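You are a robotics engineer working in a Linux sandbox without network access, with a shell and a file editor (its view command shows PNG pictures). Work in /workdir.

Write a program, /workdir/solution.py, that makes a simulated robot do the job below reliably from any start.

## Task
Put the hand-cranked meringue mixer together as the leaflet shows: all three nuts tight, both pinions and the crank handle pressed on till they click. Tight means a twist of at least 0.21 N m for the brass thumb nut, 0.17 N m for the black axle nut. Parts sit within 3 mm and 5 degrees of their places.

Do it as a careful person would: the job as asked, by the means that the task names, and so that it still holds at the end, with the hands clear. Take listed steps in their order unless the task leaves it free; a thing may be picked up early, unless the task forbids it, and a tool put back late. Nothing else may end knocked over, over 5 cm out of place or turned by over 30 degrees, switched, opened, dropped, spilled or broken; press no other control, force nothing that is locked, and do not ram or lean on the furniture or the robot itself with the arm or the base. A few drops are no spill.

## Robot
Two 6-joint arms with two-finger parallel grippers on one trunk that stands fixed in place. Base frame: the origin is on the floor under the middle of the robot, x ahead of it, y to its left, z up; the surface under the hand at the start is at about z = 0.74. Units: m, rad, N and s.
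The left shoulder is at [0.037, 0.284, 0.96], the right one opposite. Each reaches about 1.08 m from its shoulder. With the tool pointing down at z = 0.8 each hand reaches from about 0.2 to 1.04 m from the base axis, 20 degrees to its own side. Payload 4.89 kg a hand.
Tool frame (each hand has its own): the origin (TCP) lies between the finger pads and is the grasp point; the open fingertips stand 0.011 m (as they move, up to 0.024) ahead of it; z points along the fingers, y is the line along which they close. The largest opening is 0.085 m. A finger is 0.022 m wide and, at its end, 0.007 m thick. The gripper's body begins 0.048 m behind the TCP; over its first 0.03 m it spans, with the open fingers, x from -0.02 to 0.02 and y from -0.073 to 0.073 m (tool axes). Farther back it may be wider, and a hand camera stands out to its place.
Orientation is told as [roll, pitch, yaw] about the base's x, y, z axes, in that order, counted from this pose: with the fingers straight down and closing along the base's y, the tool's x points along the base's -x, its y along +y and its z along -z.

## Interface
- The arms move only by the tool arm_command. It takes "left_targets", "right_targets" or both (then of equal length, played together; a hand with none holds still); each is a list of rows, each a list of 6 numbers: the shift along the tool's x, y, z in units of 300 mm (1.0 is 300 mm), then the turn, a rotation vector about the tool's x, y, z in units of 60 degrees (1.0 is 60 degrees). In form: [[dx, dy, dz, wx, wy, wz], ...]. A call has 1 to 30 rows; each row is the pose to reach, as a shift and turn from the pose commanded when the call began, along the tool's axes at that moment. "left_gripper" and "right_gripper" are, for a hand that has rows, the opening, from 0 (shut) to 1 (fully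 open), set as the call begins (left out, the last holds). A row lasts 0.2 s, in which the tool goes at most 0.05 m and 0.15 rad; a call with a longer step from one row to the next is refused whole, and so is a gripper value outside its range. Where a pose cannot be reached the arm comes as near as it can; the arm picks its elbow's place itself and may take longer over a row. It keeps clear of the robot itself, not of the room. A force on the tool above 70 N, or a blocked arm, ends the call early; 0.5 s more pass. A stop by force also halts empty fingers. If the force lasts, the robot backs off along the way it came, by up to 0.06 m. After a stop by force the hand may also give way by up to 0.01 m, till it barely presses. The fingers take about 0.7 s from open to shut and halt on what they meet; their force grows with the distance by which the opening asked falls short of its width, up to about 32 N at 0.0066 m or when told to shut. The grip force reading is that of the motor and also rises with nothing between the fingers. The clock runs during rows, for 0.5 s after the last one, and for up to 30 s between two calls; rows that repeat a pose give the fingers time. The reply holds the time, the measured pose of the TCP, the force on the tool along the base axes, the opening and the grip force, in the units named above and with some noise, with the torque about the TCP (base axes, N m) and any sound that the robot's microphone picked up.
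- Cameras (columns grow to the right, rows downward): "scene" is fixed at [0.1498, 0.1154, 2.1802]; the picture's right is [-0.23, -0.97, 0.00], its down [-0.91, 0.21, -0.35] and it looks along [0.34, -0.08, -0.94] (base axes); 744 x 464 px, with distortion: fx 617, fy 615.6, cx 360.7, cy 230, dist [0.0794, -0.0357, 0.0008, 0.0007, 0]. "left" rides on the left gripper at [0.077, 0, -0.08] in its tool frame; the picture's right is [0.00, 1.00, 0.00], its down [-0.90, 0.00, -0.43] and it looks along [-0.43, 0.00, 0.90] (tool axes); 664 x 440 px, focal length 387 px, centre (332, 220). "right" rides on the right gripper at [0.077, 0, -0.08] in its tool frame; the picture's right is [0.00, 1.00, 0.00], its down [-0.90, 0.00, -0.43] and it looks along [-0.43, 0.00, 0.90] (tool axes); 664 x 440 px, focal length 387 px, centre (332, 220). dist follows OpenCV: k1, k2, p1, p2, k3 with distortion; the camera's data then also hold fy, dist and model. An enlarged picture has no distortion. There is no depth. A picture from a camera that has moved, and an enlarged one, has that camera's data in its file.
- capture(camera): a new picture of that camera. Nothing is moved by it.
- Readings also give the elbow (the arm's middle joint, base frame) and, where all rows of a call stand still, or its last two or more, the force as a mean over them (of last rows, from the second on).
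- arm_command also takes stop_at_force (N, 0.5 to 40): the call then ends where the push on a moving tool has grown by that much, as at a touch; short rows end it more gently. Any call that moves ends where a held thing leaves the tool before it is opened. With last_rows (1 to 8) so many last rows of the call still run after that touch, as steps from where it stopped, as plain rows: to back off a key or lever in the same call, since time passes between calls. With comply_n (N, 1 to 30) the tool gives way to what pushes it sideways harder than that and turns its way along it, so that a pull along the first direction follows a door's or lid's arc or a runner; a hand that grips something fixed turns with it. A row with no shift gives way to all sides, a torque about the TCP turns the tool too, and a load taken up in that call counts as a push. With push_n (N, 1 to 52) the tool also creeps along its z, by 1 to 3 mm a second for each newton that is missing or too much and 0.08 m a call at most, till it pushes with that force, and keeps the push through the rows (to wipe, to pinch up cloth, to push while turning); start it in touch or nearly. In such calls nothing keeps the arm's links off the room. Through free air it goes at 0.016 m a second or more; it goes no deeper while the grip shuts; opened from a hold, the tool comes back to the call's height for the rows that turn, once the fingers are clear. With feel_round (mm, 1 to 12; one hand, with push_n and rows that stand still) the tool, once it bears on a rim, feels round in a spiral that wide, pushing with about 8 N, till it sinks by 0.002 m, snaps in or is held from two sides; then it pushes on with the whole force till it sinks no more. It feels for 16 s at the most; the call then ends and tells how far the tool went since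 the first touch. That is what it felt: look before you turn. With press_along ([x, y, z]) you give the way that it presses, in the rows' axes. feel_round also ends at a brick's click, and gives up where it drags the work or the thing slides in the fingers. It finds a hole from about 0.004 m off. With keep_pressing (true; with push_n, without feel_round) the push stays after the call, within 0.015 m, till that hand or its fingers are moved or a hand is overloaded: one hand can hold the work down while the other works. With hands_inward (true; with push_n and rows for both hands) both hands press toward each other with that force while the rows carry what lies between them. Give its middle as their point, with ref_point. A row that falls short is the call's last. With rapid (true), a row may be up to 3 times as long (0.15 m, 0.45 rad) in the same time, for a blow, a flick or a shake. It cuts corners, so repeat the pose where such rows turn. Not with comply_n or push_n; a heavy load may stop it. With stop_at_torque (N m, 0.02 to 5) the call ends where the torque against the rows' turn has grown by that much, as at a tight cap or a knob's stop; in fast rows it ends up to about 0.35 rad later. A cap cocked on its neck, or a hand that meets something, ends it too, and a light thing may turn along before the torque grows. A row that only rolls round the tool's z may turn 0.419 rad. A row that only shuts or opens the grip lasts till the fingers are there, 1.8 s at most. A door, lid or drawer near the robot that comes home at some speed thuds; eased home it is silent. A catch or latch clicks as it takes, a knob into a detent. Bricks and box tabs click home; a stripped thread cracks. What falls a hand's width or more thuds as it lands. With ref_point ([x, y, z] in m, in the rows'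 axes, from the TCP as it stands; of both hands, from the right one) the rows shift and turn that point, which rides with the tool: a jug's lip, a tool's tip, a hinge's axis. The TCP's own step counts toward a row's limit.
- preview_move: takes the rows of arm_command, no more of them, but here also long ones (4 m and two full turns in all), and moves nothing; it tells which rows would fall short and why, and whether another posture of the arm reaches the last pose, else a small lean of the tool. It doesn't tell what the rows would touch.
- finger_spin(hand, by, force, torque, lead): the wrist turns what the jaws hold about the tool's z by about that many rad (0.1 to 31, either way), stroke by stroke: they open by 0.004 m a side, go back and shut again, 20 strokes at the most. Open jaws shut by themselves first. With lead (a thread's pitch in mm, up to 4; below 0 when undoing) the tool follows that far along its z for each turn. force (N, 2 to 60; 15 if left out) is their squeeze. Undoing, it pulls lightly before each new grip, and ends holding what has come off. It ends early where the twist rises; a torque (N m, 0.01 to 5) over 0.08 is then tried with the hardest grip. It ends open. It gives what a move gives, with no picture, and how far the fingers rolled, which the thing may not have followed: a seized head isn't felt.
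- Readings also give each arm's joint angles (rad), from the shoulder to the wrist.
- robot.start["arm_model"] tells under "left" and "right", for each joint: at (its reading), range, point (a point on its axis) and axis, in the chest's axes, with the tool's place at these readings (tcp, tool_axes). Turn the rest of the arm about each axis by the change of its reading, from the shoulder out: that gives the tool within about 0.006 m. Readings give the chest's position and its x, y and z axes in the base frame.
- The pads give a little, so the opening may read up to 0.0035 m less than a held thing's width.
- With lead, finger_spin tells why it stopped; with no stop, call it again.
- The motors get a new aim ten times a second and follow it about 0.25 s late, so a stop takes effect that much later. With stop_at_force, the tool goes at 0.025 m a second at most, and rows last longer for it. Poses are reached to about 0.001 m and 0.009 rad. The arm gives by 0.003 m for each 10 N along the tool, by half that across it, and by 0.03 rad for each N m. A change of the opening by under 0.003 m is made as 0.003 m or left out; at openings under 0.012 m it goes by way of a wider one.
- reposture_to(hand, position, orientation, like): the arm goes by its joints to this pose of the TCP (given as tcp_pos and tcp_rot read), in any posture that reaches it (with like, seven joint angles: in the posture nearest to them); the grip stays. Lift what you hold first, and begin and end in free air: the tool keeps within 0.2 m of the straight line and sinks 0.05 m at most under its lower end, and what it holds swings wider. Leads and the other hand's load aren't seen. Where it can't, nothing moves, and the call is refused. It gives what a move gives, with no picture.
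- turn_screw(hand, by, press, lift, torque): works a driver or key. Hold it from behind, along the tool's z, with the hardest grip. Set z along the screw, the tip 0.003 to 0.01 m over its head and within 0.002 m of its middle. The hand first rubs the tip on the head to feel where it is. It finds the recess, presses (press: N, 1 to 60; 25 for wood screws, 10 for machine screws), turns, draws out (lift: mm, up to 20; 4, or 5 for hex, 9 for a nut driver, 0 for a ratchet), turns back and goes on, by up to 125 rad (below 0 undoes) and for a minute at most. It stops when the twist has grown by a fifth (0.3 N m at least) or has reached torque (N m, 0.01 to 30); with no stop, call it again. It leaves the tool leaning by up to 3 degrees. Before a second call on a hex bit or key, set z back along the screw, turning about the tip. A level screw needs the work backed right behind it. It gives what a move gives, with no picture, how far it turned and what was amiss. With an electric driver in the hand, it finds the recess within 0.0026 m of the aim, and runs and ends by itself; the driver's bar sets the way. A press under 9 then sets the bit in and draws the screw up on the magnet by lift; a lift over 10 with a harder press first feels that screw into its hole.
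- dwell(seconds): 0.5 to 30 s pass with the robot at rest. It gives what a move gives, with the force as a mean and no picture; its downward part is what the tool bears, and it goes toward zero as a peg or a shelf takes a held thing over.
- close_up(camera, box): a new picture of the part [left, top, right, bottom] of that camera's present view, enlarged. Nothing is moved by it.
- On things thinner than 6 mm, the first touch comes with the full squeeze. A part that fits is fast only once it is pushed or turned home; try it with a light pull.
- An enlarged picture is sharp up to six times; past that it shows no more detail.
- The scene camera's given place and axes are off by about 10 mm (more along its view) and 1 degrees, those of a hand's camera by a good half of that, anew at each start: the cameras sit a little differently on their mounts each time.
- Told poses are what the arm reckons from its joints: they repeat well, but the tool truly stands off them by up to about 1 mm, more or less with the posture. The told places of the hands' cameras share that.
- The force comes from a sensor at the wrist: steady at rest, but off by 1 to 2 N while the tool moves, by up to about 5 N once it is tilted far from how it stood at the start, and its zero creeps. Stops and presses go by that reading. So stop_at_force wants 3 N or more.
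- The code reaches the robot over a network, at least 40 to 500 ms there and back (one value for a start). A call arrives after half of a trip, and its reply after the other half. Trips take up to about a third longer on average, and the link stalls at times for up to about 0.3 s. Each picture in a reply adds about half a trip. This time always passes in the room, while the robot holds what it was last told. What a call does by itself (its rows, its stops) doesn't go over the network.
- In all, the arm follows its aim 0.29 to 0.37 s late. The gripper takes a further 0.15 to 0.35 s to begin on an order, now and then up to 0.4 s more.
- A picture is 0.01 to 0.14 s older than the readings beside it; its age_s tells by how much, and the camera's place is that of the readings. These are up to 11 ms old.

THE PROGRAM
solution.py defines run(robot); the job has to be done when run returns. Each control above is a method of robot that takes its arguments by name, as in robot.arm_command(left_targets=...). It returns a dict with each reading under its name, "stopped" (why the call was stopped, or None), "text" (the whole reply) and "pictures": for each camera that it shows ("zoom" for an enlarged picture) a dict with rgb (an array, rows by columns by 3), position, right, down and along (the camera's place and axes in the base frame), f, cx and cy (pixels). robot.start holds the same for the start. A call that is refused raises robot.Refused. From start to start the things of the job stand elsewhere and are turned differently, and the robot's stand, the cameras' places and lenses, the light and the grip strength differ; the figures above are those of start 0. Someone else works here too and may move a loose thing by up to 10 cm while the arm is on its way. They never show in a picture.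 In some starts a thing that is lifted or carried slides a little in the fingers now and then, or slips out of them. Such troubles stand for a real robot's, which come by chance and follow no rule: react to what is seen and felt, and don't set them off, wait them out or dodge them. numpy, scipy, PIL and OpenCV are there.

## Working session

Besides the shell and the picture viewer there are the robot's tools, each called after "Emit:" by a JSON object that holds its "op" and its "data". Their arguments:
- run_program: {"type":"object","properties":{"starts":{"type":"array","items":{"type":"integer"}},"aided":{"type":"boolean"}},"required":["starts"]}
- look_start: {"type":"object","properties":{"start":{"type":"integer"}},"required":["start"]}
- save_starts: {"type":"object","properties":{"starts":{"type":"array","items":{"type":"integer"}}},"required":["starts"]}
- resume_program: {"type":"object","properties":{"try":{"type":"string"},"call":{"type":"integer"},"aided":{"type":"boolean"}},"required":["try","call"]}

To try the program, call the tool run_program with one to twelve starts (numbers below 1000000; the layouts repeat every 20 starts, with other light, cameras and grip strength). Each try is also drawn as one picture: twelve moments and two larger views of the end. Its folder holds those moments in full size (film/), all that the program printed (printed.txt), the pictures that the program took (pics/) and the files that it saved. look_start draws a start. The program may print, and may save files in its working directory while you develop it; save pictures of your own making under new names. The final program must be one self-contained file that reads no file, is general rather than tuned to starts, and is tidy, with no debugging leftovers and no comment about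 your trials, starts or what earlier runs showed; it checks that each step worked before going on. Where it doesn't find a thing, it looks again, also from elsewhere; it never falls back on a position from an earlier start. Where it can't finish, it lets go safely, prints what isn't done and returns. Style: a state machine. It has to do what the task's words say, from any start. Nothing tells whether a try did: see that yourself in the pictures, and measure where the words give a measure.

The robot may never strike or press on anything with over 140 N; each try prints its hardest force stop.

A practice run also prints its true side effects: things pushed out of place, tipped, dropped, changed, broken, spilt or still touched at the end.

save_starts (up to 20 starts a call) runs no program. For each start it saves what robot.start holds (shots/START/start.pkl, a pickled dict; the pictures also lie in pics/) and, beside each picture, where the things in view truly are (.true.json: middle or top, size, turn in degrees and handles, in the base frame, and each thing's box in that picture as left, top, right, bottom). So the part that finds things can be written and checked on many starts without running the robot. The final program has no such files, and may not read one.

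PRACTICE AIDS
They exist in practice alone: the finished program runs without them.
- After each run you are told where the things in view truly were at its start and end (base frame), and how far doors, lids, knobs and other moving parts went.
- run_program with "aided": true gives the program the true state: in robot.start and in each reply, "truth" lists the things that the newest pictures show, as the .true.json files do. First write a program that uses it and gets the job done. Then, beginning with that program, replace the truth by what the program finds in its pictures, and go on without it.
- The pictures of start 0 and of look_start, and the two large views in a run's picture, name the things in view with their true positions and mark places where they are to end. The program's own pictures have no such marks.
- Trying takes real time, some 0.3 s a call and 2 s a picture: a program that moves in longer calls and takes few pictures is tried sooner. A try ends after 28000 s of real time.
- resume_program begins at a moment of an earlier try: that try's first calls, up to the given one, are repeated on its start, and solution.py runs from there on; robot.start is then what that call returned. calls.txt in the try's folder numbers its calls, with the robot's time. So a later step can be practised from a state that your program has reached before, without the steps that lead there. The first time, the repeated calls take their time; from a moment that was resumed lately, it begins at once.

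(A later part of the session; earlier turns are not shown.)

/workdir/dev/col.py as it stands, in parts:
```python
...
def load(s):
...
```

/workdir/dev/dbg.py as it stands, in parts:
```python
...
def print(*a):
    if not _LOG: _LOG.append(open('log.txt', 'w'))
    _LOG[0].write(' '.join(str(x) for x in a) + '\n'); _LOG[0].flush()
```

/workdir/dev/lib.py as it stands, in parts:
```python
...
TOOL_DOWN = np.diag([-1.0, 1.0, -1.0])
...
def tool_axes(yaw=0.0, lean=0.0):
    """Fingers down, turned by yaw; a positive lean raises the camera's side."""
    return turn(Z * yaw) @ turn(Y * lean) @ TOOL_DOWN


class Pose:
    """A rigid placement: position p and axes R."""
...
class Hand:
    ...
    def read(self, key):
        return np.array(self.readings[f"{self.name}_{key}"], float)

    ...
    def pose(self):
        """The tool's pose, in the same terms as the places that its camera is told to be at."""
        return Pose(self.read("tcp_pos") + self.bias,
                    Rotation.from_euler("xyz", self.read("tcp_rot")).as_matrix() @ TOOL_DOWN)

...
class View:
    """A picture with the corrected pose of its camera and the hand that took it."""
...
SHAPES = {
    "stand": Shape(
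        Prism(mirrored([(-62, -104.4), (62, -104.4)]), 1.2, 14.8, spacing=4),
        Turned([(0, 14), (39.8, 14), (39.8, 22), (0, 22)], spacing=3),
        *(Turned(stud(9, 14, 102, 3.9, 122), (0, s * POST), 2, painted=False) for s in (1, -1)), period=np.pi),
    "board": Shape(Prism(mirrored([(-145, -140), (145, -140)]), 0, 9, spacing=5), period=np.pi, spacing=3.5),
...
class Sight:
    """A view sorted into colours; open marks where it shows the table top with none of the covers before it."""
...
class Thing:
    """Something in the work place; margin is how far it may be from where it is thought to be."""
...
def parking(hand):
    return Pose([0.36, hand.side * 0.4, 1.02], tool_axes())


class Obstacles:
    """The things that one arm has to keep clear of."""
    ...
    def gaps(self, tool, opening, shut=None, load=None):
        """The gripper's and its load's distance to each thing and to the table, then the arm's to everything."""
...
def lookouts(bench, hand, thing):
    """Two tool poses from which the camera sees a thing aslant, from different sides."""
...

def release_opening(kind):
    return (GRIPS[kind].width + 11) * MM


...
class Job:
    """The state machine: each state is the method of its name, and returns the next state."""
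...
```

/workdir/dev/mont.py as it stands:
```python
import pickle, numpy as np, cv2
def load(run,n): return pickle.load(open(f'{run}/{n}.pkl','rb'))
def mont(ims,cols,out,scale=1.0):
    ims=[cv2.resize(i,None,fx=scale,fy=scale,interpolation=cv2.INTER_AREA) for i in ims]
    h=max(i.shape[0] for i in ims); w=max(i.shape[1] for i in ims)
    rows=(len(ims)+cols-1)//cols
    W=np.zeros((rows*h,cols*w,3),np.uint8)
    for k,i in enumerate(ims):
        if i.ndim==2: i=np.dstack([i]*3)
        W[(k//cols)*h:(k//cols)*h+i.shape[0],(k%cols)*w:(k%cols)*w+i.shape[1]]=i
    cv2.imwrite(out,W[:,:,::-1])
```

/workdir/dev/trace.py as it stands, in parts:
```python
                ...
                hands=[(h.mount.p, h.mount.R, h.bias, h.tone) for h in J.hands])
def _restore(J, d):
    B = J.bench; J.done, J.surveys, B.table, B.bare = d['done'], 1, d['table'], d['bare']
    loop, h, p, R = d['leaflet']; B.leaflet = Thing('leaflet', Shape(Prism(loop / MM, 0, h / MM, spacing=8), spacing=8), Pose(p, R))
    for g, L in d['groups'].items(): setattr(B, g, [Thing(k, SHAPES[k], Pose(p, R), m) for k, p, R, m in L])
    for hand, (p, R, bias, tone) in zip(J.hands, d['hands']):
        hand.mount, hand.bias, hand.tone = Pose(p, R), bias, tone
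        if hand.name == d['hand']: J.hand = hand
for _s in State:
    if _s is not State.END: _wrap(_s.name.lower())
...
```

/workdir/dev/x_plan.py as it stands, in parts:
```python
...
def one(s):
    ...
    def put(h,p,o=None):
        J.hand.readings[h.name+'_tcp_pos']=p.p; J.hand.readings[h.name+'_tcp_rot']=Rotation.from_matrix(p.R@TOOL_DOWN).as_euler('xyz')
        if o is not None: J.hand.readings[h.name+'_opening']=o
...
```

Emit:
{"op": "run_program", "data": {"starts": [39,28,50,31]}}

```text
start 39: the program ran to its end; ended at 1946 s after 720 calls; force stops 0; side effects: none; picture: runs/010_start39/film.png
truly, at the start (base frame, m): beater stand middle [0.611, 0.028, 0.801], turned -92.0 degrees; bowl ring middle [0.594, 0.217, 0.757], turned 173.0 degrees; copper bowl middle [0.521, 0.418, 0.787], turned 115.0 degrees; bridge middle [0.73, 0.296, 0.786], turned -93.0 degrees; balloon beater middle [0.765, -0.16, 0.798], turned 90.0 degrees; balloon beater middle [0.57, -0.275, 0.798], turned 124.0 degrees; spacer middle [0.752, -0.088, 0.746], turned 175.0 degrees; big gear middle [0.616, -0.367, 0.763], turned 2.0 degrees; washer middle [0.695, -0.215, 0.759], turned 90.0 degrees; brass thumb nut middle [0.701, -0.164, 0.756], turned -178.0 degrees; pinion middle [0.618, -0.115, 0.755], turned 9.0 degrees; brass thumb nut middle [0.565, -0.215, 0.756], turned 90.0 degrees; pinion middle [0.675, -0.253, 0.755], turned 78.0 degrees; black axle nut middle [0.813, -0.365, 0.757], turned 134.0 degrees; crank handle middle [0.716, -0.34, 0.759], turned 66.0 degrees; drying board middle [0.67, -0.25, 0.761], turned -90.0 degrees
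truly, at the end (base frame, m): beater stand middle [0.611, 0.028, 0.801], turned -92.0 degrees; bowl ring middle [0.611, 0.027, 0.764], turned -164.0 degrees; copper bowl middle [0.611, 0.026, 0.8], turned 136.0 degrees; bridge middle [0.627, 0.028, 0.87], turned -92.0 degrees; balloon beater middle [0.613, 0.053, 0.822], turned 90.0 degrees; balloon beater middle [0.611, 0.005, 0.822], turned 124.0 degrees; big gear middle [0.657, 0.026, 0.877], turned -90.0 degrees; brass thumb nut middle [0.614, 0.114, 0.857], turned 147.0 degrees; pinion middle [0.611, 0.005, 0.867], turned 89.0 degrees; brass thumb nut middle [0.607, -0.058, 0.857], turned 8.0 degrees; pinion middle [0.613, 0.053, 0.867], turned 63.0 degrees; black axle nut middle [0.657, 0.026, 0.897], turned 136.0 degrees; crank handle middle [0.688, 0.026, 0.9], turned -22.0 degrees; drying board middle [0.649, 0.3, 0.749], turned -93.0 degrees; drying board middle [0.67, -0.25, 0.761], turned -90.0 degrees
done 13/14 real 2416s cpu 252s ['1:carry: the bowl slipped out of the fingers', '8:carry: no clear way for the right hand to [0.613 0.006 0.915]', '9:find: there is no place to see the spacer from', '9:pick: cannot make out how the spacer lies in the fingers', '9:set_down: the spacer slipped out of the fingers', '9:find: there is no place to see the spacer from', '11:find: there is no place to see the washer from', '11:find: there is no place to see the washer from'] 21

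start 28: the program ran to its end; ended at 2525 s after 862 calls; force stops 0; side effects: mb grip on the floor; picture: runs/010_start28/film.png
truly, at the start (base frame, m): beater stand middle [0.563, -0.025, 0.801], turned -90.0 degrees; bowl ring middle [0.562, 0.162, 0.757], turned -165.0 degrees; copper bowl middle [0.469, 0.335, 0.787], turned 70.0 degrees; bridge middle [0.688, 0.255, 0.786], turned -91.0 degrees; balloon beater middle [0.693, -0.215, 0.798], turned 90.0 degrees; balloon beater middle [0.692, -0.3, 0.798], turned 90.0 degrees; spacer middle [0.657, -0.116, 0.746], turned 20.0 degrees; big gear middle [0.515, -0.453, 0.762], turned -65.0 degrees; washer middle [0.623, -0.27, 0.759], turned 90.0 degrees; brass thumb nut middle [0.469, -0.216, 0.756], turned 123.0 degrees; pinion middle [0.725, -0.145, 0.746], turned -160.0 degrees; brass thumb nut middle [0.478, -0.286, 0.756], turned 136.0 degrees; pinion middle [0.586, -0.251, 0.755], turned 174.0 degrees; black axle nut middle [0.529, -0.337, 0.757], turned 160.0 degrees; crank handle middle [0.758, -0.404, 0.754], turned 132.0 degrees; drying board middle [0.597, -0.305, 0.761], turned -90.0 degrees
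truly, at the end (base frame, m): beater stand middle [0.563, -0.025, 0.801], turned -90.0 degrees; bowl ring middle [0.562, -0.025, 0.764], turned 151.0 degrees; copper bowl middle [0.562, -0.024, 0.8], turned 47.0 degrees; bridge middle [0.579, -0.025, 0.87], turned -90.0 degrees; balloon beater middle [0.564, -0.001, 0.822], turned 90.0 degrees; balloon beater middle [0.564, -0.05, 0.822], turned 89.0 degrees; big gear middle [0.609, -0.026, 0.877], turned -96.0 degrees; brass thumb nut middle [0.562, -0.111, 0.857], turned 95.0 degrees; pinion middle [0.564, -0.001, 0.867], turned 109.0 degrees; brass thumb nut middle [0.563, 0.061, 0.857], turned 84.0 degrees; pinion middle [0.564, -0.05, 0.867], turned -155.0 degrees; black axle nut middle [0.609, -0.025, 0.897], turned 150.0 degrees; crank handle middle [0.144, -0.205, 0.01], turned 33.0 degrees; drying board middle [0.597, -0.305, 0.761], turned -90.0 degrees; drying board middle [0.607, 0.257, 0.749], turned -91.0 degrees
done 13/14 real 2845s cpu 248s ['13:pick: cannot make out how the handle lies in the fingers', '13:pick: cannot make out how the handle lies in the fingers', '13:pick: cannot make out how the handle lies in the fingers', '13:set_down: the handle slipped out of the fingers', '13:set_down: cannot make out how the handle lies in the fingers', '13:set_down: the handle slipped out of the fingers', '13:find: the handle is not where it was', '13:find: no handle is to be seen'] 13

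start 50: the program ran to its end; ended at 1296 s after 467 calls; force stops 0; side effects: none; picture: runs/010_start50/film.png
truly, at the start (base frame, m): beater stand middle [0.555, -0.12, 0.801], turned -90.0 degrees; bowl ring middle [0.528, 0.109, 0.757], turned 89.0 degrees; copper bowl middle [0.502, 0.275, 0.787], turned 149.0 degrees; bridge middle [0.683, 0.124, 0.786], turned -102.0 degrees; balloon beater middle [0.731, -0.284, 0.798], turned 88.0 degrees; balloon beater middle [0.715, -0.409, 0.798], turned 89.0 degrees; spacer middle [0.585, -0.378, 0.755], turned -102.0 degrees; big gear middle [0.506, -0.545, 0.763], turned 37.0 degrees; washer middle [0.646, -0.377, 0.759], turned 89.0 degrees; brass thumb nut middle [0.495, -0.33, 0.756], turned 53.0 degrees; pinion middle [0.569, -0.329, 0.755], turned -94.0 degrees; brass thumb nut middle [0.592, -0.281, 0.756], turned -5.0 degrees; pinion middle [0.557, -0.43, 0.755], turned 103.0 degrees; black axle nut middle [0.608, -0.473, 0.757], turned 7.0 degrees; crank handle middle [0.375, -0.413, 0.75], turned -169.0 degrees; drying board middle [0.62, -0.412, 0.761], turned -91.0 degrees
truly, at the end (base frame, m): beater stand middle [0.555, -0.12, 0.801], turned -90.0 degrees; bowl ring middle [0.556, -0.119, 0.764], turned 115.0 degrees; copper bowl middle [0.556, -0.118, 0.8], turned 126.0 degrees; bridge middle [0.571, -0.12, 0.87], turned -90.0 degrees; balloon beater middle [0.556, -0.097, 0.822], turned 85.0 degrees; balloon beater middle [0.556, -0.144, 0.822], turned 89.0 degrees; big gear middle [0.601, -0.12, 0.877], turned -88.0 degrees; washer middle [0.645, -0.401, 0.75], turned -106.0 degrees; brass thumb nut middle [0.555, -0.034, 0.857], turned 52.0 degrees; pinion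 middle [0.556, -0.144, 0.867], turned -26.0 degrees; brass thumb nut middle [0.555, -0.206, 0.857], turned -80.0 degrees; pinion middle [0.556, -0.097, 0.867], turned 103.0 degrees; black axle nut middle [0.601, -0.517, 0.757], turned 5.0 degrees; crank handle middle [0.375, -0.413, 0.75], turned -169.0 degrees; drying board middle [0.599, 0.183, 0.749], turned -91.0 degrees; drying board middle [0.615, -0.462, 0.761], turned -93.0 degrees
~~~~~~~^^^^^^^^^^^^^^^^^^^^^^^^^^^^^^^
  File "solution.py", line 1140, in find_parts
    fit = recognise(kind, guess, views, screens, 1)
  File "solution.py", line 2018, in recognise
    fit = _recognise(kind, guess, sights, screens, polish)
  File "solution.py", line 1022, in recognise
    fit = identify(kind, guess, sights, screens, polish)
  File "solution.py", line 1007, in identify
    best = max(map(refined, [guess] + trial_poses(kind, guess, sights)), key=merit)
                                      ~~~~~~~~~~~^^^^^^^^^^^^^^^^^^^^^
  File "solution.py", line 912, in trial_poses
    gain = cv2.blur(sight.mask(COLOUR_OF[kind]) - 0.4 * sight.free, (int(zoom) | 1,) * 2)
cv2.error: OpenCV(4.12.0) /io/opencv/modules/imgproc/src/filter.dispatch.cpp:145: error: (-215:Assertion failed) 0 <= anchor.x && anchor.x < ksize.width && 0 <= anchor.y && anchor.y < ksize.height in function 'init'


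done 11/14 real 1617s cpu 160s ['11:pick: the fingers did not shut on the washer as they should', '11:pick: the fingers did not shut on the washer as they should', '11:pick: the fingers did not shut on the washer as they should', '11:pick: the fingers did not shut on the washer as they should', '11:find: there is no room to grasp the washer'] 5

start 31: the program ran to its end; ended at 1323 s after 434 calls; force stops 0; side effects: none; picture: runs/010_start31/film.png
truly, at the start (base frame, m): beater stand middle [0.573, -0.009, 0.801], turned -94.0 degrees; bowl ring middle [0.536, 0.193, 0.757], turned 91.0 degrees; copper bowl middle [0.531, 0.357, 0.787], turned 127.0 degrees; bridge middle [0.686, 0.271, 0.786], turned -89.0 degrees; balloon beater middle [0.74, -0.132, 0.789], turned 74.0 degrees; balloon beater middle [0.548, -0.326, 0.798], turned -102.0 degrees; spacer middle [0.675, -0.124, 0.746], turned 165.0 degrees; big gear middle [0.56, -0.453, 0.761], turned -72.0 degrees; washer middle [0.645, -0.265, 0.759], turned 90.0 degrees; brass thumb nut middle [0.663, -0.219, 0.756], turned 114.0 degrees; pinion middle [0.551, -0.264, 0.755], turned 69.0 degrees; brass thumb nut middle [0.486, -0.288, 0.756], turned 134.0 degrees; pinion middle [0.645, -0.307, 0.755], turned -138.0 degrees; black axle nut middle [0.685, -0.433, 0.757], turned -1.0 degrees; crank handle middle [0.606, -0.356, 0.759], turned 38.0 degrees; drying board middle [0.62, -0.3, 0.761], turned -90.0 degrees
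truly, at the end (base frame, m): beater stand middle [0.573, -0.009, 0.801], turned -94.0 degrees; bowl ring middle [0.573, -0.008, 0.764], turned 114.0 degrees; copper bowl middle [0.572, -0.007, 0.8], turned 149.0 degrees; bridge middle [0.589, -0.011, 0.87], turned -94.0 degrees; balloon beater middle [0.571, -0.033, 0.822], turned 74.0 degrees; balloon beater middle [0.575, 0.014, 0.822], turned -101.0 degrees; spacer middle [0.619, -0.012, 0.856], turned 119.0 degrees; big gear middle [0.619, -0.012, 0.877], turned -93.0 degrees; washer middle [0.619, -0.012, 0.887], turned 90.0 degrees; brass thumb nut middle [0.567, -0.095, 0.857], turned 86.0 degrees; pinion middle [0.575, 0.014, 0.867], turned 70.0 degrees; brass thumb nut middle [0.579, 0.077, 0.857], turned 127.0 degrees; pinion middle [0.571, -0.033, 0.867], turned -138.0 degrees; black axle nut middle [0.619, -0.013, 0.897], turned 10.0 degrees; crank handle middle [0.65, -0.014, 0.899], turned -22.0 degrees; drying board middle [0.605, 0.269, 0.749], turned -89.0 degrees
done 14/14 real 1798s cpu 166s [] 0
```

```bash
cd /workdir; cut -c1-210 runs/010_start31/log.txt | awk 'NR<=48'
```

```text
[0s #0] SURVEY ring (0) left
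    table 0.7396890059452017 stand [572.8, -9.5, 739.7] -3.8 [('bridge', [669.1, 270.9]), ('bowl', [529.5, 356.6]), ('ring', [535.2, 193.2]), ('gear', [560.0, -450.8]), ('beater', [740.3, -131.9]), ('beater', [
[100s #44] FIND ring (0) right
    o001_find_ring s=0.80 c=0.81 n=549 at=[535.2, 193.4, 757.3] tilt=0 d=[0.1, 0.2, 0.1]
    grasp left pitch=0 lean=0 yaw=0 h=[11.7, 4.0] o=0.0235 cpu=8
[141s #50] PICK ring (0) left
    o003_ref_ring s=0.81 c=0.81 n=226 d=[0.1, -0.1, -0.2] r=[-0.0, -0.4, -0.0]
    #56 arm_command {'stop_at_force': 5} p=[535.3, 147.0, 781.3] F=[0.6, -0.5, 0.6] o=0.0235  
    o004_hand_ring s=0.78 c=0.75 n=197 d=[-0.2, 0.2, 0.1] r=[0.4, -0.2, 0.2] heart=[-0.4, 46.4, 24.2] pitch=0.3 o=0.0097
[164s #59] CARRY ring (0) left
    o005_hand_ring s=0.82 c=0.69 n=197 d=[0.0, -0.0, 0.0] r=[0.1, -0.1, -0.0] heart=[-0.4, 46.4, 24.3] pitch=0.4 o=0.0097
    o006_ref_stand s=0.82 c=0.86 n=210 d=[-0.6, 0.3, 0.2] r=[-0.0, 0.0, 0.0]
[172s #63] SEAT ring (0) left
    #66 arm_command {'stop_at_force': 4} p=[590.7, -51.7, 788.2] F=[-0.2, 0.7, 0.9] o=0.0097 stopped in row 6 (left hand): the force on the tool changed by as much  load=[0.7, 0.4, 0.4]
[180s #68] CHECK ring (0) left
    o007_ref_ring s=0.92 c=0.68 n=204 d=[0.6, 0.6, 0.3] r=[0.0, 0.1, 0.0]
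[180s #69] ADVANCE ring (0) left
[180s #69] FIND bowl (1) left
    o008_find_bowl s=0.83 c=0.83 n=542 at=[530.1, 357.0, 787.3] tilt=0 d=[0.6, 0.4, 1.4]
    grasp left pitch=0 lean=0 yaw=-0 h=[67.0, 10.0] o=0.018000000000000002 cpu=2
[190s #74] PICK bowl (1) left
    o010_ref_bowl s=0.91 c=0.82 n=212 d=[0.3, 0.0, -0.3] r=[-0.1, -0.3, 0.0]
    #79 arm_command {'stop_at_force': 5} p=[530.0, 417.4, 830.3] F=[0.0, -0.2, -0.2] o=0.0184  
    o011_hand_bowl s=0.82 c=0.90 n=109 d=[0.1, 0.2, 4.4] r=[0.1, -0.0, 0.1] heart=[-0.5, -59.9, 47.8] pitch=0.1 o=0.0049
[205s #82] CARRY bowl (1) left
    o012_hand_bowl s=0.78 c=0.78 n=109 d=[0.1, 0.2, 0.1] r=[-0.3, 0.1, 0.1] heart=[-0.4, -59.7, 47.9] pitch=-0.0 o=0.0049
    o013_ref_stand s=0.62 c=0.86 n=162 d=[0.6, -0.1, -0.0] r=[-0.0, -0.0, -0.1]
[214s #86] SEAT bowl (1) left
    #89 arm_command {'stop_at_force': 4} p=[550.0, 45.5, 849.1] F=[0.4, -1.5, -3.6] o=0.0049 stopped in row 6 (left hand): the force on the tool changed by as much  load=[0.1, -0.8, 2.0]
[223s #91] CHECK bowl (1) left
    o014_ref_bowl s=0.74 c=0.82 n=212 d=[0.0, 0.8, -1.9] r=[-0.4, -1.0, -0.2]
[223s #92] ADVANCE bowl (1) left
[223s #92] FIND bridge (2) left
    o015_find_bridge s=0.88 c=0.83 n=1344 at=[668.8, 270.4, 786.5] tilt=0 d=[-0.3, -0.4, 0.8]
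    grasp left pitch=0 lean=0 yaw=1 h=[4.4, 3.6] o=0.023 cpu=1
[232s #97] PICK bridge (2) left
    o017_ref_bridge s=0.93 c=0.81 n=582 d=[0.0, 0.3, -0.4] r=[-0.0, -0.1, -0.0]
    #103 arm_command {'stop_at_force': 5} p=[668.5, 270.9, 783.6] F=[-0.1, 0.1, -0.7] o=0.0232  
    o018_hand_bridge s=0.89 c=0.80 n=306 d=[0.3, 0.0, 0.2] r=[-0.0, 0.8, 0.0] heart=[-0.0, 0.1, 21.3] pitch=-0.9 o=0.0089
[249s #106] CARRY bridge (2) left
    o019_hand_bridge s=0.91 c=0.81 n=308 d=[-0.0, 0.0, 0.1] r=[0.1, -0.1, 0.0] heart=[-0.1, 0.1, 21.5] pitch=-0.8 o=0.0089
    o020_ref_stand s=0.79 c=0.74 n=323 d=[-0.7, -0.0, 0.0] r=[0.0, 0.0, 0.1]
[255s #110] SEAT bridge (2) left
    #113 arm_command {'stop_at_force': 4} p=[571.9, -9.6, 867.7] F=[0.5, -0.5, -2.4] o=0.0089 stopped in row 10 (left hand): the force on the tool changed by as muc  load=[0.1, -0.1, 0.4]
[264s #115] CHECK bridge (2) left
    o021_ref_bridge s=0.90 c=0.85 n=543 d=[0.6, -0.2, 0.8] r=[0.3, 4.1, -0.0]
[264s #116] ADVANCE bridge (2) left
[264s #116] FIND thumb nut (3) left
```

```bash
cd /workdir; awk '/FIND washer/{f=1} f' runs/010_start50/log.txt | cut -c1-200 | head -50
```

```text
[1066s #364] FIND washer (11) right
    o094_find_washer s=0.90 c=0.75 n=285 at=[645.5, -378.6, 759.1] tilt=1 d=[-0.1, 0.0, -0.4]
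    grasp right pitch=0 lean=1 yaw=-0 h=[1.5, 2.7] o=0.036000000000000004 cpu=1
[1076s #369] PICK washer (11) right
    o096_ref_washer s=0.93 c=0.75 n=142 d=[-0.3, 0.2, 0.6] r=[-0.0, 0.2, -0.0]
    #374 arm_command {'stop_at_force': 5} p=[645.6, -378.5, 780.3] F=[1.1, 1.1, -0.1] o=0.0364  
  !! Trouble the fingers did not shut on the washer as they should
[1092s #376] RECOVER washer (11) right
Trying again: the fingers did not shut on the washer as they should.
[1098s #378] FIND washer (11) right
    o097_find_washer s=0.88 c=0.76 n=284 at=[645.9, -388.0, 759.5] tilt=179 d=[0.4, -9.4, 0.4]
    grasp right pitch=0 lean=1 yaw=-15 h=[1.5, 2.7] o=0.036000000000000004 cpu=1
[1106s #383] PICK washer (11) right
    o099_ref_washer s=0.91 c=0.77 n=141 d=[-0.2, 0.1, 0.4] r=[0.1, 0.1, 0.0]
    #388 arm_command {'stop_at_force': 5} p=[645.4, -388.1, 780.6] F=[1.3, 1.6, 0.4] o=0.0364  
  !! Trouble the fingers did not shut on the washer as they should
[1123s #390] RECOVER washer (11) right
Trying again: the fingers did not shut on the washer as they should.
[1128s #392] FIND washer (11) right
    o100_find_washer s=0.69 c=0.75 n=285 at=[644.5, -395.4, 759.7] tilt=1 d=[-1.4, -7.4, 0.2]
    grasp right pitch=0 lean=1 yaw=-30 h=[1.5, 2.7] o=0.036000000000000004 cpu=2
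[1136s #397] PICK washer (11) right
    o102_ref_washer s=0.92 c=0.75 n=142 d=[-0.5, 0.4, 0.4] r=[-0.2, -0.7, 0.0]
    #402 arm_command {'stop_at_force': 5} p=[644.5, -394.5, 781.4] F=[1.5, 1.0, 0.3] o=0.0364  
  !! Trouble the fingers did not shut on the washer as they should
[1152s #404] RECOVER washer (11) right
Trying again: the fingers did not shut on the washer as they should.
[1158s #406] FIND washer (11) right
    o103_find_washer s=0.87 c=0.76 n=285 at=[640.1, -402.2, 759.5] tilt=179 d=[-4.4, -6.7, -0.2]
    grasp right pitch=0 lean=1 yaw=-0 h=[1.5, 2.7] o=0.036000000000000004 cpu=1
[1165s #411] PICK washer (11) right
    o105_ref_washer s=0.94 c=0.75 n=141 d=[-0.4, 0.2, 0.3] r=[0.2, 0.1, 0.0]
    #416 arm_command {'stop_at_force': 5} p=[639.4, -402.4, 780.9] F=[1.4, 1.6, -0.7] o=0.0364  
  !! Trouble the fingers did not shut on the washer as they should
[1181s #418] RECOVER washer (11) right
Trying again: the fingers did not shut on the washer as they should.
[1186s #420] FIND washer (11) right
    o106_find_washer s=0.75 c=0.74 n=284 at=[644.6, -402.6, 750.2] tilt=1 d=[4.5, -0.5, -9.3]
  !! Lost there is no room to grasp the washer
[1194s #425] RECOVER washer (11) right
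Trying again: there is no room to grasp the washer.
[1226s #426] SURVEY washer (11) right
```

```bash
cd /workdir; cat > dev/ov.py <<'E'
import sys,glob,cv2,numpy as np
fs=[]
for a in sys.argv[1:]:
    r,ns=a.split(':'); d=glob.glob(f'/workdir/runs/{r}')[-1]
    for n in ns.split(','): fs+=glob.glob(f'{d}/o{int(n):03d}_*.jpg') if n.isdigit() else glob.glob(f'{d}/{n}')
ims=[]
for f in fs:
    im=cv2.imread(f); im=cv2.resize(im,(498,330),interpolation=cv2.INTER_AREA); cv2.putText(im,f.split('/runs/')[1][4:-4],(4,16),0,.5,(0,255,255),1); ims.append(im)
c=3 if len(ims)>4 or len(ims)==3 else 2
while len(ims)%c: ims.append(np.zeros_like(ims[0]))
cv2.imwrite('/workdir/v/a.png',np.vstack([np.hstack(ims[i:i+c]) for i in range(0,len(ims),c)]))
E
python3 dev/ov.py 010_start50:94,95,96,99,106,107; sed -n 372,378p runs/010_start50/calls.txt | cut -c1-250;  grep -A12 "FIND washer" runs/010_start31/log.txt | cut -c1-190
```

```text
372 1084.3 s close_up
373 1085.6 s arm_command
374 1088.6 s arm_command
375 1090.2 s arm_command
376 1092.2 s arm_command
377 1093.9 s arm_command
378 1097.7 s arm_command
[1009s #349] FIND washer (11) right
    o090_find_washer s=0.86 c=0.72 n=285 at=[645.4, -264.7, 758.9] tilt=0 d=[0.1, 0.2, 0.1]
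    grasp right pitch=0 lean=0 yaw=0 h=[1.5, 2.7] o=0.036000000000000004 cpu=1
[1018s #354] PICK washer (11) right
    o092_ref_washer s=0.94 c=0.73 n=140 d=[-0.3, -0.4, 0.4] r=[0.0, 0.2, 0.0]
    #359 arm_command {'stop_at_force': 5} p=[645.2, -264.6, 780.7] F=[1.2, 0.2, -0.4] o=0.0359  
    o093_hand_washer s=0.94 c=0.64 n=114 d=[-0.2, 0.1, -1.2] r=[-0.3, -0.4, -0.0] heart=[0.1, 0.1, 20.5] pitch=0.1 o=0.0219
[1034s #362] CARRY washer (11) right
    o094_hand_washer s=0.93 c=0.61 n=114 d=[0.2, -0.0, -0.2] r=[-0.1, 0.2, -0.0] heart=[0.3, 0.1, 20.3] pitch=-0.0 o=0.0219
    o095_ref_bridge s=0.73 c=0.92 n=92 d=[-0.4, 0.1, -0.1] r=[-0.0, -0.0, -0.0]
[1041s #366] SEAT washer (11) right
    #369 arm_command {'stop_at_force': 4} p=[619.8, -13.1, 908.4] F=[0.8, 0.3, 0.0] o=0.0219 stopped in row 7 (right hand): the force on the tool changed by as muc  load=[0.5, -0.4, 1.0]
[1050s #371] CHECK washer (11) right
```

View /workdir/v/a.png

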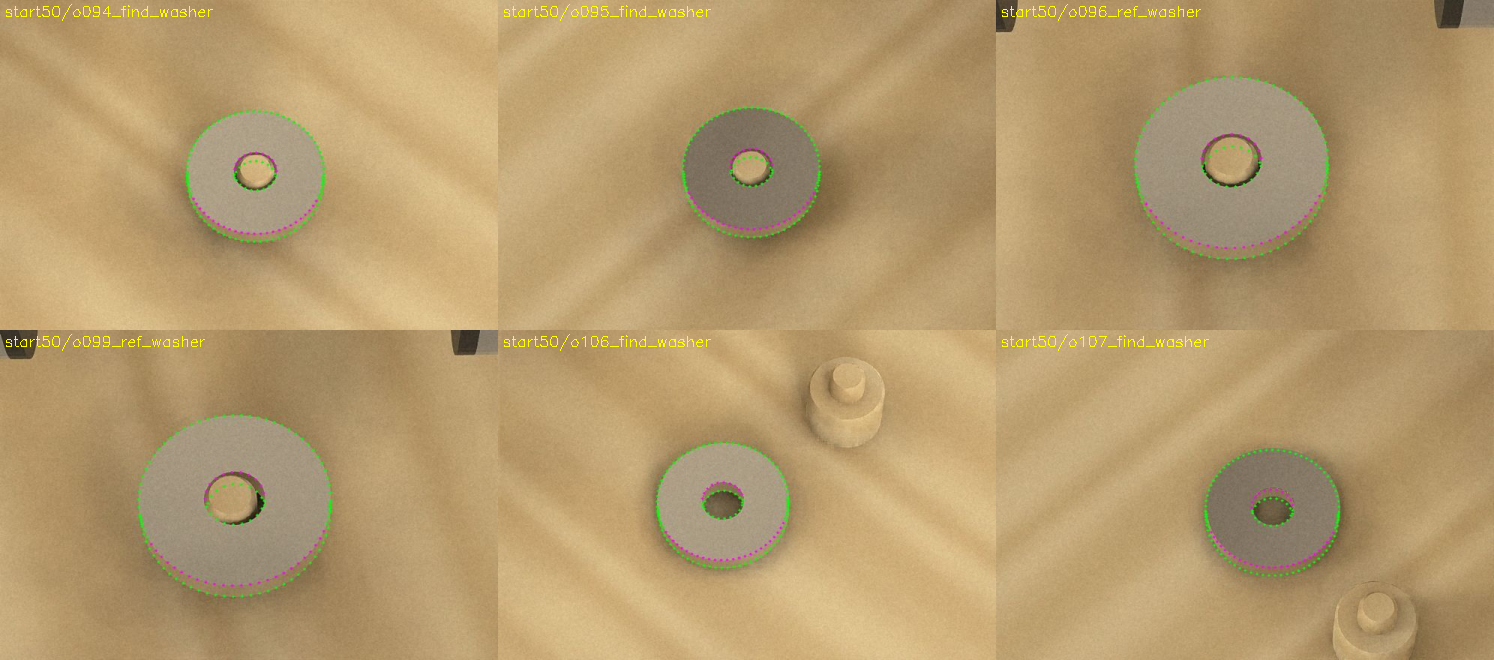

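```bash
cd /workdir; grep -B7 -A1 '!!' runs/010_start39/log.txt | grep -v "^Trying\|RECOVER\|table 0" | cut -c1-200 | head -90
```

```text
    grasp left pitch=0 lean=0 yaw=-0 h=[67.0, 10.0] o=0.018000000000000002 cpu=1
[182s #73] PICK bowl (1) left
    o010_ref_bowl s=0.92 c=0.88 n=214 d=[0.3, 0.3, -0.5] r=[-0.0, -0.4, -0.0]
    #79 arm_command {'stop_at_force': 5} p=[520.9, 358.7, 831.5] F=[0.5, -0.1, 0.2] o=0.0178  
    o011_hand_bowl s=0.74 c=0.85 n=126 d=[-0.8, 0.2, 5.2] r=[-0.3, -0.2, 0.6] heart=[-1.4, 60.3, 49.5] pitch=0.4 o=0.0038
[199s #82] CARRY bowl (1) left
    #83 arm_command {} p=[520.9, 358.4, 968.6] F=[0.2, 0.2, -0.4] o=0.0 stopped in row 6 (left hand): the held thing left the tool; the comman  load=[-89.4, 390.8, 119.7]
  !! Lost the bowl slipped out of the fingers
--
    o073_find_pinion s=0.85 c=0.71 n=553 at=[618.6, -114.7, 755.8] tilt=0 d=[-0.6, -0.4, 0.7]
    grasp right pitch=9 lean=9 yaw=-30 h=[11.0, 5.5] o=0.037 cpu=24
[1000s #334] PICK pinion (8) right
    o075_ref_pinion s=0.94 c=0.64 n=274 d=[0.2, -0.4, 0.0] r=[-0.2, -0.1, -0.0]
    #340 arm_command {'stop_at_force': 5} p=[621.0, -116.3, 779.2] F=[0.9, 0.4, 0.4] o=0.0367  
    o076_hand_pinion s=0.93 c=0.68 n=202 d=[-0.0, 0.2, 0.2] r=[0.2, -0.1, 0.0] heart=[-1.1, 0.2, 23.7] pitch=9.0 o=0.0224
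[1041s #343] CARRY pinion (8) right
  !! Trouble no clear way for the right hand to [0.613 0.006 0.915]
--
    #359 arm_command {'push_n': 12} p=[610.7, 4.2, 898.2] F=[-1.3, -1.3, 10.6] o=0.0112  
    #360 arm_command {'push_n': 20} p=[610.7, 4.7, 898.0] F=[-1.0, -1.2, 18.6] o=0.0112  
    #361 arm_command {'push_n': 28} p=[610.6, 4.3, 897.1] F=[-5.1, -3.5, 29.0] o=0.0112  ['heard: snap']
    o080_ref_beater s=0.85 c=0.90 n=185 d=[0.5, 0.2, 0.2] r=[0.0, -0.3, 0.0]
    o081_ref_pinion s=0.94 c=0.87 n=269 d=[0.1, 0.0, 0.6] r=[0.0, 0.0, -0.0]
[1081s #366] ADVANCE pinion (8) right
[1081s #366] FIND spacer (9) right
  !! Lost there is no place to see the spacer from
--
[1152s #408] FIND spacer (9) left
    o082_find_spacer s=0.63 c=0.66 n=336 at=[752.9, -87.9, 746.7] tilt=180 d=[-0.1, -0.1, -0.6]
    grasp right pitch=0 lean=0 yaw=90 h=[9.2, 5.5] o=0.035 cpu=5
[1177s #414] PICK spacer (9) right
    o084_ref_spacer s=0.88 c=0.58 n=167 d=[-0.5, -0.5, 0.6] r=[-0.2, -0.0, -0.0]
    #419 arm_command {'stop_at_force': 5} p=[751.9, -88.7, 767.9] F=[0.6, 0.1, 0.0] o=0.0347  
    o085_hand_spacer s=0.92 c=0.23 n=126 d=[-0.2, 0.2, -0.2] r=[-0.1, 0.2, 0.0] heart=[-0.1, 0.2, 20.9] pitch=-0.6 o=0.0206
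  !! Askew cannot make out how the spacer lies in the fingers
[1203s #423] SET_DOWN spacer (9) right
    #424 arm_command {} p=[419.3, -159.9, 938.7] F=[0.4, 0.1, -0.2] o=0.0 stopped in row 15 (right hand): the held thing left the tool; the comm ['heard: thud'] load=[-237.2, -185.4, 60.9]
  !! Lost the spacer slipped out of the fingers
[1208s #425] SURVEY spacer (9) right
[1283s #468] FIND spacer (9) left
  !! Lost there is no place to see the spacer from
--
    o098_ref_bridge s=0.89 c=0.90 n=68 d=[-0.0, -0.1, 0.0] r=[0.0, -0.0, 0.0]
[1455s #548] SEAT gear (10) right
    #551 arm_command {'stop_at_force': 4} p=[657.7, 25.5, 895.9] F=[0.8, -0.1, 0.6] o=0.0241 stopped in row 15 (right hand): the force on the tool changed by as mu  load=[0.1, -0.5, 0.4]
[1466s #553] CHECK gear (10) right
    o099_ref_gear s=0.81 c=0.85 n=422 d=[0.2, -0.4, 0.9] r=[0.0, 0.1, 0.0]
[1466s #554] ADVANCE gear (10) right
[1466s #554] FIND washer (11) right
  !! Lost there is no place to see the washer from
[1468s #555] SURVEY washer (11) right
[1537s #596] FIND washer (11) left
  !! Lost there is no place to see the washer from
--
    #707 arm_command {'stop_at_force': 5} p=[701.6, -361.1, 781.2] F=[0.7, 0.0, 0.1] o=0.0367  
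    o121_hand_handle s=0.92 c=0.41 n=76 d=[0.3, 0.5, 0.4] r=[-1.2, -0.2, 1.0] heart=[-13.9, 0.2, 28.4] pitch=63.1 o=0.0224
[1923s #710] CARRY handle (13) right
    o122_hand_handle s=0.77 c=0.59 n=79 d=[1.2, 0.1, -1.0] r=[-0.5, -0.2, 0.6] heart=[-12.7, 0.4, 27.4] pitch=63.3 o=0.0224
    o123_ref_gear s=0.86 c=0.43 n=131 d=[0.7, -0.5, 0.0] r=[-0.0, 0.0, 0.1]
[1932s #714] SEAT handle (13) right
    #717 arm_command {'stop_at_force': 4} p=[702.6, 11.1, 927.1] F=[0.8, 3.5, 1.9] o=0.0224 stopped in row 10 (right hand): the force on the tool changed by as mu  load=[0.0, 0.4, 0.5]
  !! Trouble the right hand cannot reach [ 0.731 -0.017  0.947]
  !! Trouble the right hand cannot reach [ 0.731 -0.017  0.947]
  !! Trouble the right hand cannot reach [ 0.731 -0.017  0.947]
  !! Trouble the right hand cannot reach [ 0.731 -0.017  0.947]
  !! Trouble the right hand cannot reach [ 0.731 -0.017  0.947]
  !! Trouble the right hand cannot reach [ 0.731 -0.017  0.947]
  !! Trouble the right hand cannot reach [ 0.731 -0.017  0.947]
  !! Trouble the right hand cannot reach [ 0.731 -0.017  0.947]
  !! Trouble the right hand cannot reach [ 0.731 -0.017  0.947]
  !! Trouble the right hand cannot reach [ 0.731 -0.017  0.947]
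  !! Trouble the right hand cannot reach [ 0.731 -0.017  0.947]
  !! Trouble the right hand cannot reach [ 0.731 -0.017  0.947]
  !! Trouble the right hand cannot reach [ 0.731 -0.017  0.947]
[1940s #718] GIVE_UP handle (13) right
```

```bash
cd /workdir; awk '/FIND handle/{f=1} f' runs/010_start28/log.txt | grep -v "^Trying\|RECOVER\|table 0"| cut -c1-200 | head -40
```

```text
[1479s #416] FIND handle (13) right
    o110_find_handle s=0.86 c=0.76 n=390 at=[757.1, -402.9, 753.6] tilt=98 d=[-0.0, 0.7, -1.1]
    grasp right pitch=72 lean=26 yaw=-148 h=[45.5, 3.0] o=0.0365 cpu=8
[1493s #421] PICK handle (13) right
    o112_ref_handle s=0.88 c=0.36 n=136 d=[1.3, 0.5, 0.8] r=[0.1, -0.2, 0.0]
    #427 arm_command {'stop_at_force': 5} p=[780.9, -388.2, 769.9] F=[0.1, -1.1, 0.9] o=0.0372  
    o113_hand_handle s=0.93 c=0.23 n=112 d=[0.1, 0.2, -1.0] r=[-0.4, 0.1, -0.3] heart=[-14.9, 0.3, 24.8] pitch=72.1 o=0.0228
  !! Askew cannot make out how the handle lies in the fingers
[1526s #431] SET_DOWN handle (13) right
    #435 arm_command {'stop_at_force': 4} p=[398.1, -147.8, 793.2] F=[-0.5, -1.2, 3.7] o=0.0228 stopped in row 6 (right hand): the force on the tool changed by as muc  load=[-259.9, -110.1, -131.6]
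[1544s #437] FIND handle (13) right
    o114_find_handle s=0.88 c=0.38 n=242 at=[379.9, -139.6, 767.5] tilt=0 d=[0.2, 0.4, -1.6]
    grasp right pitch=0 lean=0 yaw=-0 h=[45.5, 8.5] o=0.0365 cpu=1
[1556s #442] PICK handle (13) right
    o116_ref_handle s=0.89 c=0.36 n=119 d=[-0.0, 0.1, 0.2] r=[0.1, 0.2, -0.0]
    #447 arm_command {'stop_at_force': 5} p=[379.9, -139.0, 800.1] F=[0.1, -0.6, 1.4] o=0.0364  
    o117_hand_handle s=0.93 c=0.23 n=121 d=[0.5, -0.3, -1.2] r=[1.1, -0.1, -0.1] heart=[0.2, -0.1, 29.5] pitch=0.4 o=0.0228
  !! Askew cannot make out how the handle lies in the fingers
[1580s #451] SET_DOWN handle (13) right
    #455 arm_command {'stop_at_force': 4} p=[379.8, -140.5, 800.1] F=[-0.3, -0.1, 1.2] o=0.0228 stopped in row 7 (right hand): the force on the tool changed by as muc  load=[-259.7, -110.6, -133.2]
[1594s #457] FIND handle (13) right
    o118_find_handle s=0.89 c=0.39 n=242 at=[380.5, -141.6, 767.0] tilt=0 d=[0.5, -1.2, -0.6]
    grasp right pitch=0 lean=0 yaw=30 h=[45.5, 8.5] o=0.0365 cpu=1
[1604s #462] PICK handle (13) right
    o120_ref_handle s=0.88 c=0.46 n=118 d=[-0.2, 0.1, 0.3] r=[0.2, 0.1, -0.0]
    #467 arm_command {'stop_at_force': 5} p=[381.1, -141.4, 800.1] F=[0.0, -0.6, 1.5] o=0.0368  
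    o121_hand_handle s=0.95 c=0.26 n=121 d=[0.5, 0.2, -1.9] r=[-0.4, -0.2, 0.0] heart=[1.3, 0.3, 29.4] pitch=-0.2 o=0.0228
  !! Askew cannot make out how the handle lies in the fingers
[1628s #471] SET_DOWN handle (13) right
    #473 arm_command {'stop_at_force': 7} p=[380.9, -140.3, 838.0] F=[0.5, -1.1, 0.6] o=0.0 stopped in row 2 (right hand): the held thing left the tool; the comma  load=[-259.6, -110.3, -95.9]
  !! Lost the handle slipped out of the fingers
[1639s #475] SURVEY handle (13) right
[1729s #518] FIND handle (13) left
    o122_find_handle s=0.89 c=0.71 n=282 at=[350.1, -140.7, 749.7] tilt=84 d=[1.1, 0.4, -2.1]
    grasp right pitch=81 lean=3 yaw=-4 h=[45.5, 3.0] o=0.0365 cpu=28
[1746s #524] PICK handle (13) right
    o124_ref_handle s=0.92 c=0.62 n=139 d=[0.2, 0.4, 0.2] r=[-0.0, -0.4, 0.0]
    #529 arm_command {'stop_at_force': 5} p=[331.4, -138.7, 772.4] F=[-0.5, -0.3, 0.9] o=0.0364  
    o125_hand_handle s=0.95 c=0.47 n=124 d=[0.2, -0.1, -0.5] r=[-0.1, -0.0, 0.5] heart=[-15.6, 0.0, 22.8] pitch=81.4 o=0.0228
[1793s #532] CARRY handle (13) right
```

```bash
cd /workdir; awk '/1793s #532/{f=1} f' runs/010_start28/log.txt | grep -v "^Trying\|RECOVER\|table 0"| cut -c1-200 | head -32; grep -h "_hand_" runs/010_*/log.txt | awk '{print}' | sed 's/ heart.*//' | awk -F'd=\\[' '{split($2,a,/[],]/); if (a[1]^2+a[2]^2+a[3]^2>4) print}' | cut -c1-110
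```

```text
[1793s #532] CARRY handle (13) right
[1793s #532] SET_DOWN handle (13) right
    o126_hand_handle s=0.90 c=0.45 n=123 d=[0.7, 0.0, -0.8] r=[-0.2, 0.4, 0.2] heart=[-14.9, 0.0, 22.1] pitch=81.0 o=0.0228
    #536 arm_command {'stop_at_force': 4} p=[361.2, -220.3, 772.0] F=[-0.5, -0.4, 0.3] o=0.0228 stopped in row 6 (right hand): the force on the tool changed by as muc  load=[-229.9, -191.3, -120.3]
[1807s #538] FIND handle (13) right
    o127_find_handle s=0.90 c=0.72 n=282 at=[384.3, -221.2, 749.7] tilt=84 d=[3.1, -0.8, -2.6]
    grasp right pitch=72 lean=19 yaw=1 h=[49.0, 3.0] o=0.0305 cpu=15
[1817s #543] PICK handle (13) right
    o129_ref_handle s=0.85 c=0.62 n=136 d=[-0.2, 0.4, 0.3] r=[0.0, 0.0, 0.0]
    #549 arm_command {'stop_at_force': 5} p=[359.4, -216.0, 772.3] F=[-1.0, 0.0, 0.2] o=0.0304  
    o130_hand_handle s=0.90 c=0.37 n=99 d=[0.6, 0.5, -1.3] r=[-1.3, -0.2, 0.2] heart=[-16.8, 0.3, 26.0] pitch=72.2 o=0.022
[1852s #552] CARRY handle (13) right
[1852s #552] SET_DOWN handle (13) right
    o131_hand_handle s=0.98 c=0.21 n=97 d=[0.8, 0.0, -0.8] r=[-0.1, 0.2, 0.0] heart=[-16.0, 0.3, 25.2] pitch=72.0 o=0.022
  !! Askew cannot make out how the handle lies in the fingers
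[1862s #555] SET_DOWN handle (13) right
    #556 arm_command {} p=[399.9, -220.3, 874.0] F=[-0.5, -1.5, 2.8] o=0.0 stopped in row 7 (right hand): the held thing left the tool; the comma ['heard: thud'] load=[-259.1, -190.5, -52.6]
  !! Lost the handle slipped out of the fingers
    #557 arm_command {} p=[443.0, -220.6, 887.6] F=[-0.6, -0.6, 1.6] o=0.0  ['heard: thud, thud']
[1869s #558] SURVEY handle (13) right
[1955s #599] FIND handle (13) left
    o132_find_handle s=0.44 c=0.01 n=366 at=[467.5, -25.8, 906.7] tilt=160 d=[9.0, 6.3, 6.2]
  !! Lost the handle is not where it was
[1970s #604] SURVEY handle (13) left
[2053s #645] FIND handle (13) right
  !! Lost no handle is to be seen
[2053s #645] SURVEY handle (13) right
[2146s #688] FIND handle (13) left
  !! Lost no handle is to be seen
[2146s #688] SURVEY handle (13) left
[2233s #729] FIND handle (13) right
  !! Lost no handle is to be seen
    o012_hand_bowl s=0.77 c=0.77 n=115 d=[1.0, 0.8, 1.6] r=[-1.1, 1.5, 0.2]
    o011_hand_bowl s=0.82 c=0.90 n=109 d=[0.1, 0.2, 4.4] r=[0.1, -0.0, 0.1]
    o011_hand_bowl s=0.74 c=0.85 n=126 d=[-0.8, 0.2, 5.2] r=[-0.3, -0.2, 0.6]
    o015_hand_bowl s=0.71 c=0.86 n=120 d=[-2.0, -1.0, 3.8] r=[1.1, -0.9, 1.3]
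    o077_hand_pinion s=0.91 c=0.75 n=197 d=[0.1, -0.0, -2.7] r=[0.5, 0.4, -4.0]
    o045_hand_beater s=0.59 c=0.65 n=137 d=[0.9, -1.2, 5.7] r=[1.1, -1.0, -0.8]
```

```bash
cd /workdir/dev; cat > st.py <<'E'
from col import *
import time
src=open('/workdir/dev/trace.py').read()
exec(src[src.index('def _restore'):src.index('for _s in State')])
class Fake:
    class Refused(Exception): pass
def job(run,n):
    d=glob.glob(f'/workdir/runs/{run}')[-1]; s=int(d.split('start')[1])%20
    r=Fake(); r.start=pickle.load(open(f'/workdir/shots/{s}/start.pkl','rb')); J=Job(r); _restore(J,pickle.load(open(f'{d}/state{n:04d}.pkl','rb')))
    for h in J.hands: put(h,parking(h))
    return J
def put(h,p,o=None):
    h.readings[h.name+'_tcp_pos']=p.p-h.bias; h.readings[h.name+'_tcp_rot']=Rotation.from_matrix(p.R@TOOL_DOWN).as_euler('xyz')
    if o is not None: h.readings[h.name+'_opening']=o
def shot(run,n):
    d=pickle.load(open(glob.glob(f'/workdir/runs/{run}/o{n:03d}_*.pkl')[-1],'rb')); V=[]
    for v in d['views']:
        w=View.__new__(View); w.tool=Pose(*v['tool']); w.mount=Pose(*v['mount']); w.rgb=cv2.imdecode(v['rgb'],1); w.opening=v['opening']; w.f=v['f']; w.centre=v['centre']; w.size=np.array(w.rgb.shape[1::-1]); V.append(Sight(w,d['tone']))
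    d['S']=V; d['pose']=Pose(*d['pose']); d['fit']=d['fit'] and Pose(*d['fit']); d['screens']=[Thing(k,SHAPES[k],Pose(p,R)) for k,p,R in d['screens']]
    return d
E
cat > a.py <<'E'
from st import *
for n,kind in ((366,'spacer'),(554,'washer')):
    J=job('010_start39',n); B=J.bench; t=[t for t in B.loose if t.kind==kind][0]; h=J.hands[1]
    c=B.leaflet.pose(B.leaflet.shape.corners); print(kind,t.heart,'leaflet',c.min(0),c.max(0))
    O=Obstacles(h,B.things,B.table); names=[x.kind for x in B.things]+['table','arm']
    for yaw in np.arange(-6,7,2)*.42:
        R=tool_axes(yaw); line=R@(np.sin(.48),0,-np.cos(.48)); tool=Pose(t.heart+line*.3-R@h.mount.p,R); g=O.gaps(tool,.085); print('  ',round(yaw,1),tool.p,names[g.argmin()],g.min())
    print(lookouts(B,h,t) is None, [(x.kind,x.margin) for x in B.things])
E
python3 a.py
```

```text
spacer [1.0416 0.3539 0.7528] leaflet [ 0.8296 -0.1814  0.74  ] [1.0221 0.2525 1.0196]
   -2.5 [1.0935 0.3917 0.9425] arm -1.0
   -1.7 [1.0481 0.4178 0.9425] arm -1.0
   -0.8 [0.9984 0.4014 0.9425] arm -1.0
   0.0 [0.9774 0.3535 0.9425] arm -1.0
   0.8 [0.9991 0.3058 0.9425] arm -1.0
   1.7 [1.049  0.2902 0.9425] arm -1.0
   2.5 [1.094  0.3169 0.9425] arm -1.0
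True [('leaflet', 0.0), ('board', 0.0005), ('board', 0.0005), ('cup', 0.001), ('cup', 0.001), ('stand', 0.0005), ('ring', 0.0005), ('bowl', 0.0005), ('bridge', 0.0005), ('thumb nut', 0.0005), ('thumb nut', 0.0005), ('beater', 0.0005), ('beater', 0.0005), ('pinion', 0.0005), ('pinion', 0.0005), ('gear', 0.0025), ('handle', 0.0025), ('cap nut', 0.0025), ('spacer', 0.0025), ('washer', 0.0008)]
washer [ 1.043  -0.2703  0.7415] leaflet [ 0.8296 -0.1814  0.74  ] [1.0221 0.2525 1.0196]
   -2.5 [ 1.0949 -0.2325  0.9312] arm -1.0
   -1.7 [ 1.0496 -0.2064  0.9312] arm -1.0
   -0.8 [ 0.9999 -0.2228  0.9312] arm -1.0
   0.0 [ 0.9788 -0.2707  0.9312] arm -1.0
   0.8 [ 1.0005 -0.3184  0.9312] arm -1.0
   1.7 [ 1.0505 -0.334   0.9312] arm -1.0
   2.5 [ 1.0955 -0.3073  0.9312] arm -1.0
True [('leaflet', 0.0), ('board', 0.0005), ('board', 0.0005), ('cup', 0.001), ('cup', 0.001), ('stand', 0.0005), ('ring', 0.0005), ('bowl', 0.0005), ('bridge', 0.0005), ('thumb nut', 0.0005), ('thumb nut', 0.0005), ('beater', 0.0005), ('beater', 0.0005), ('pinion', 0.0005), ('pinion', 0.0005), ('spacer', 0.0005), ('gear', 0.0005), ('handle', 0.0025), ('cap nut', 0.0025), ('washer', 0.0025)]
```

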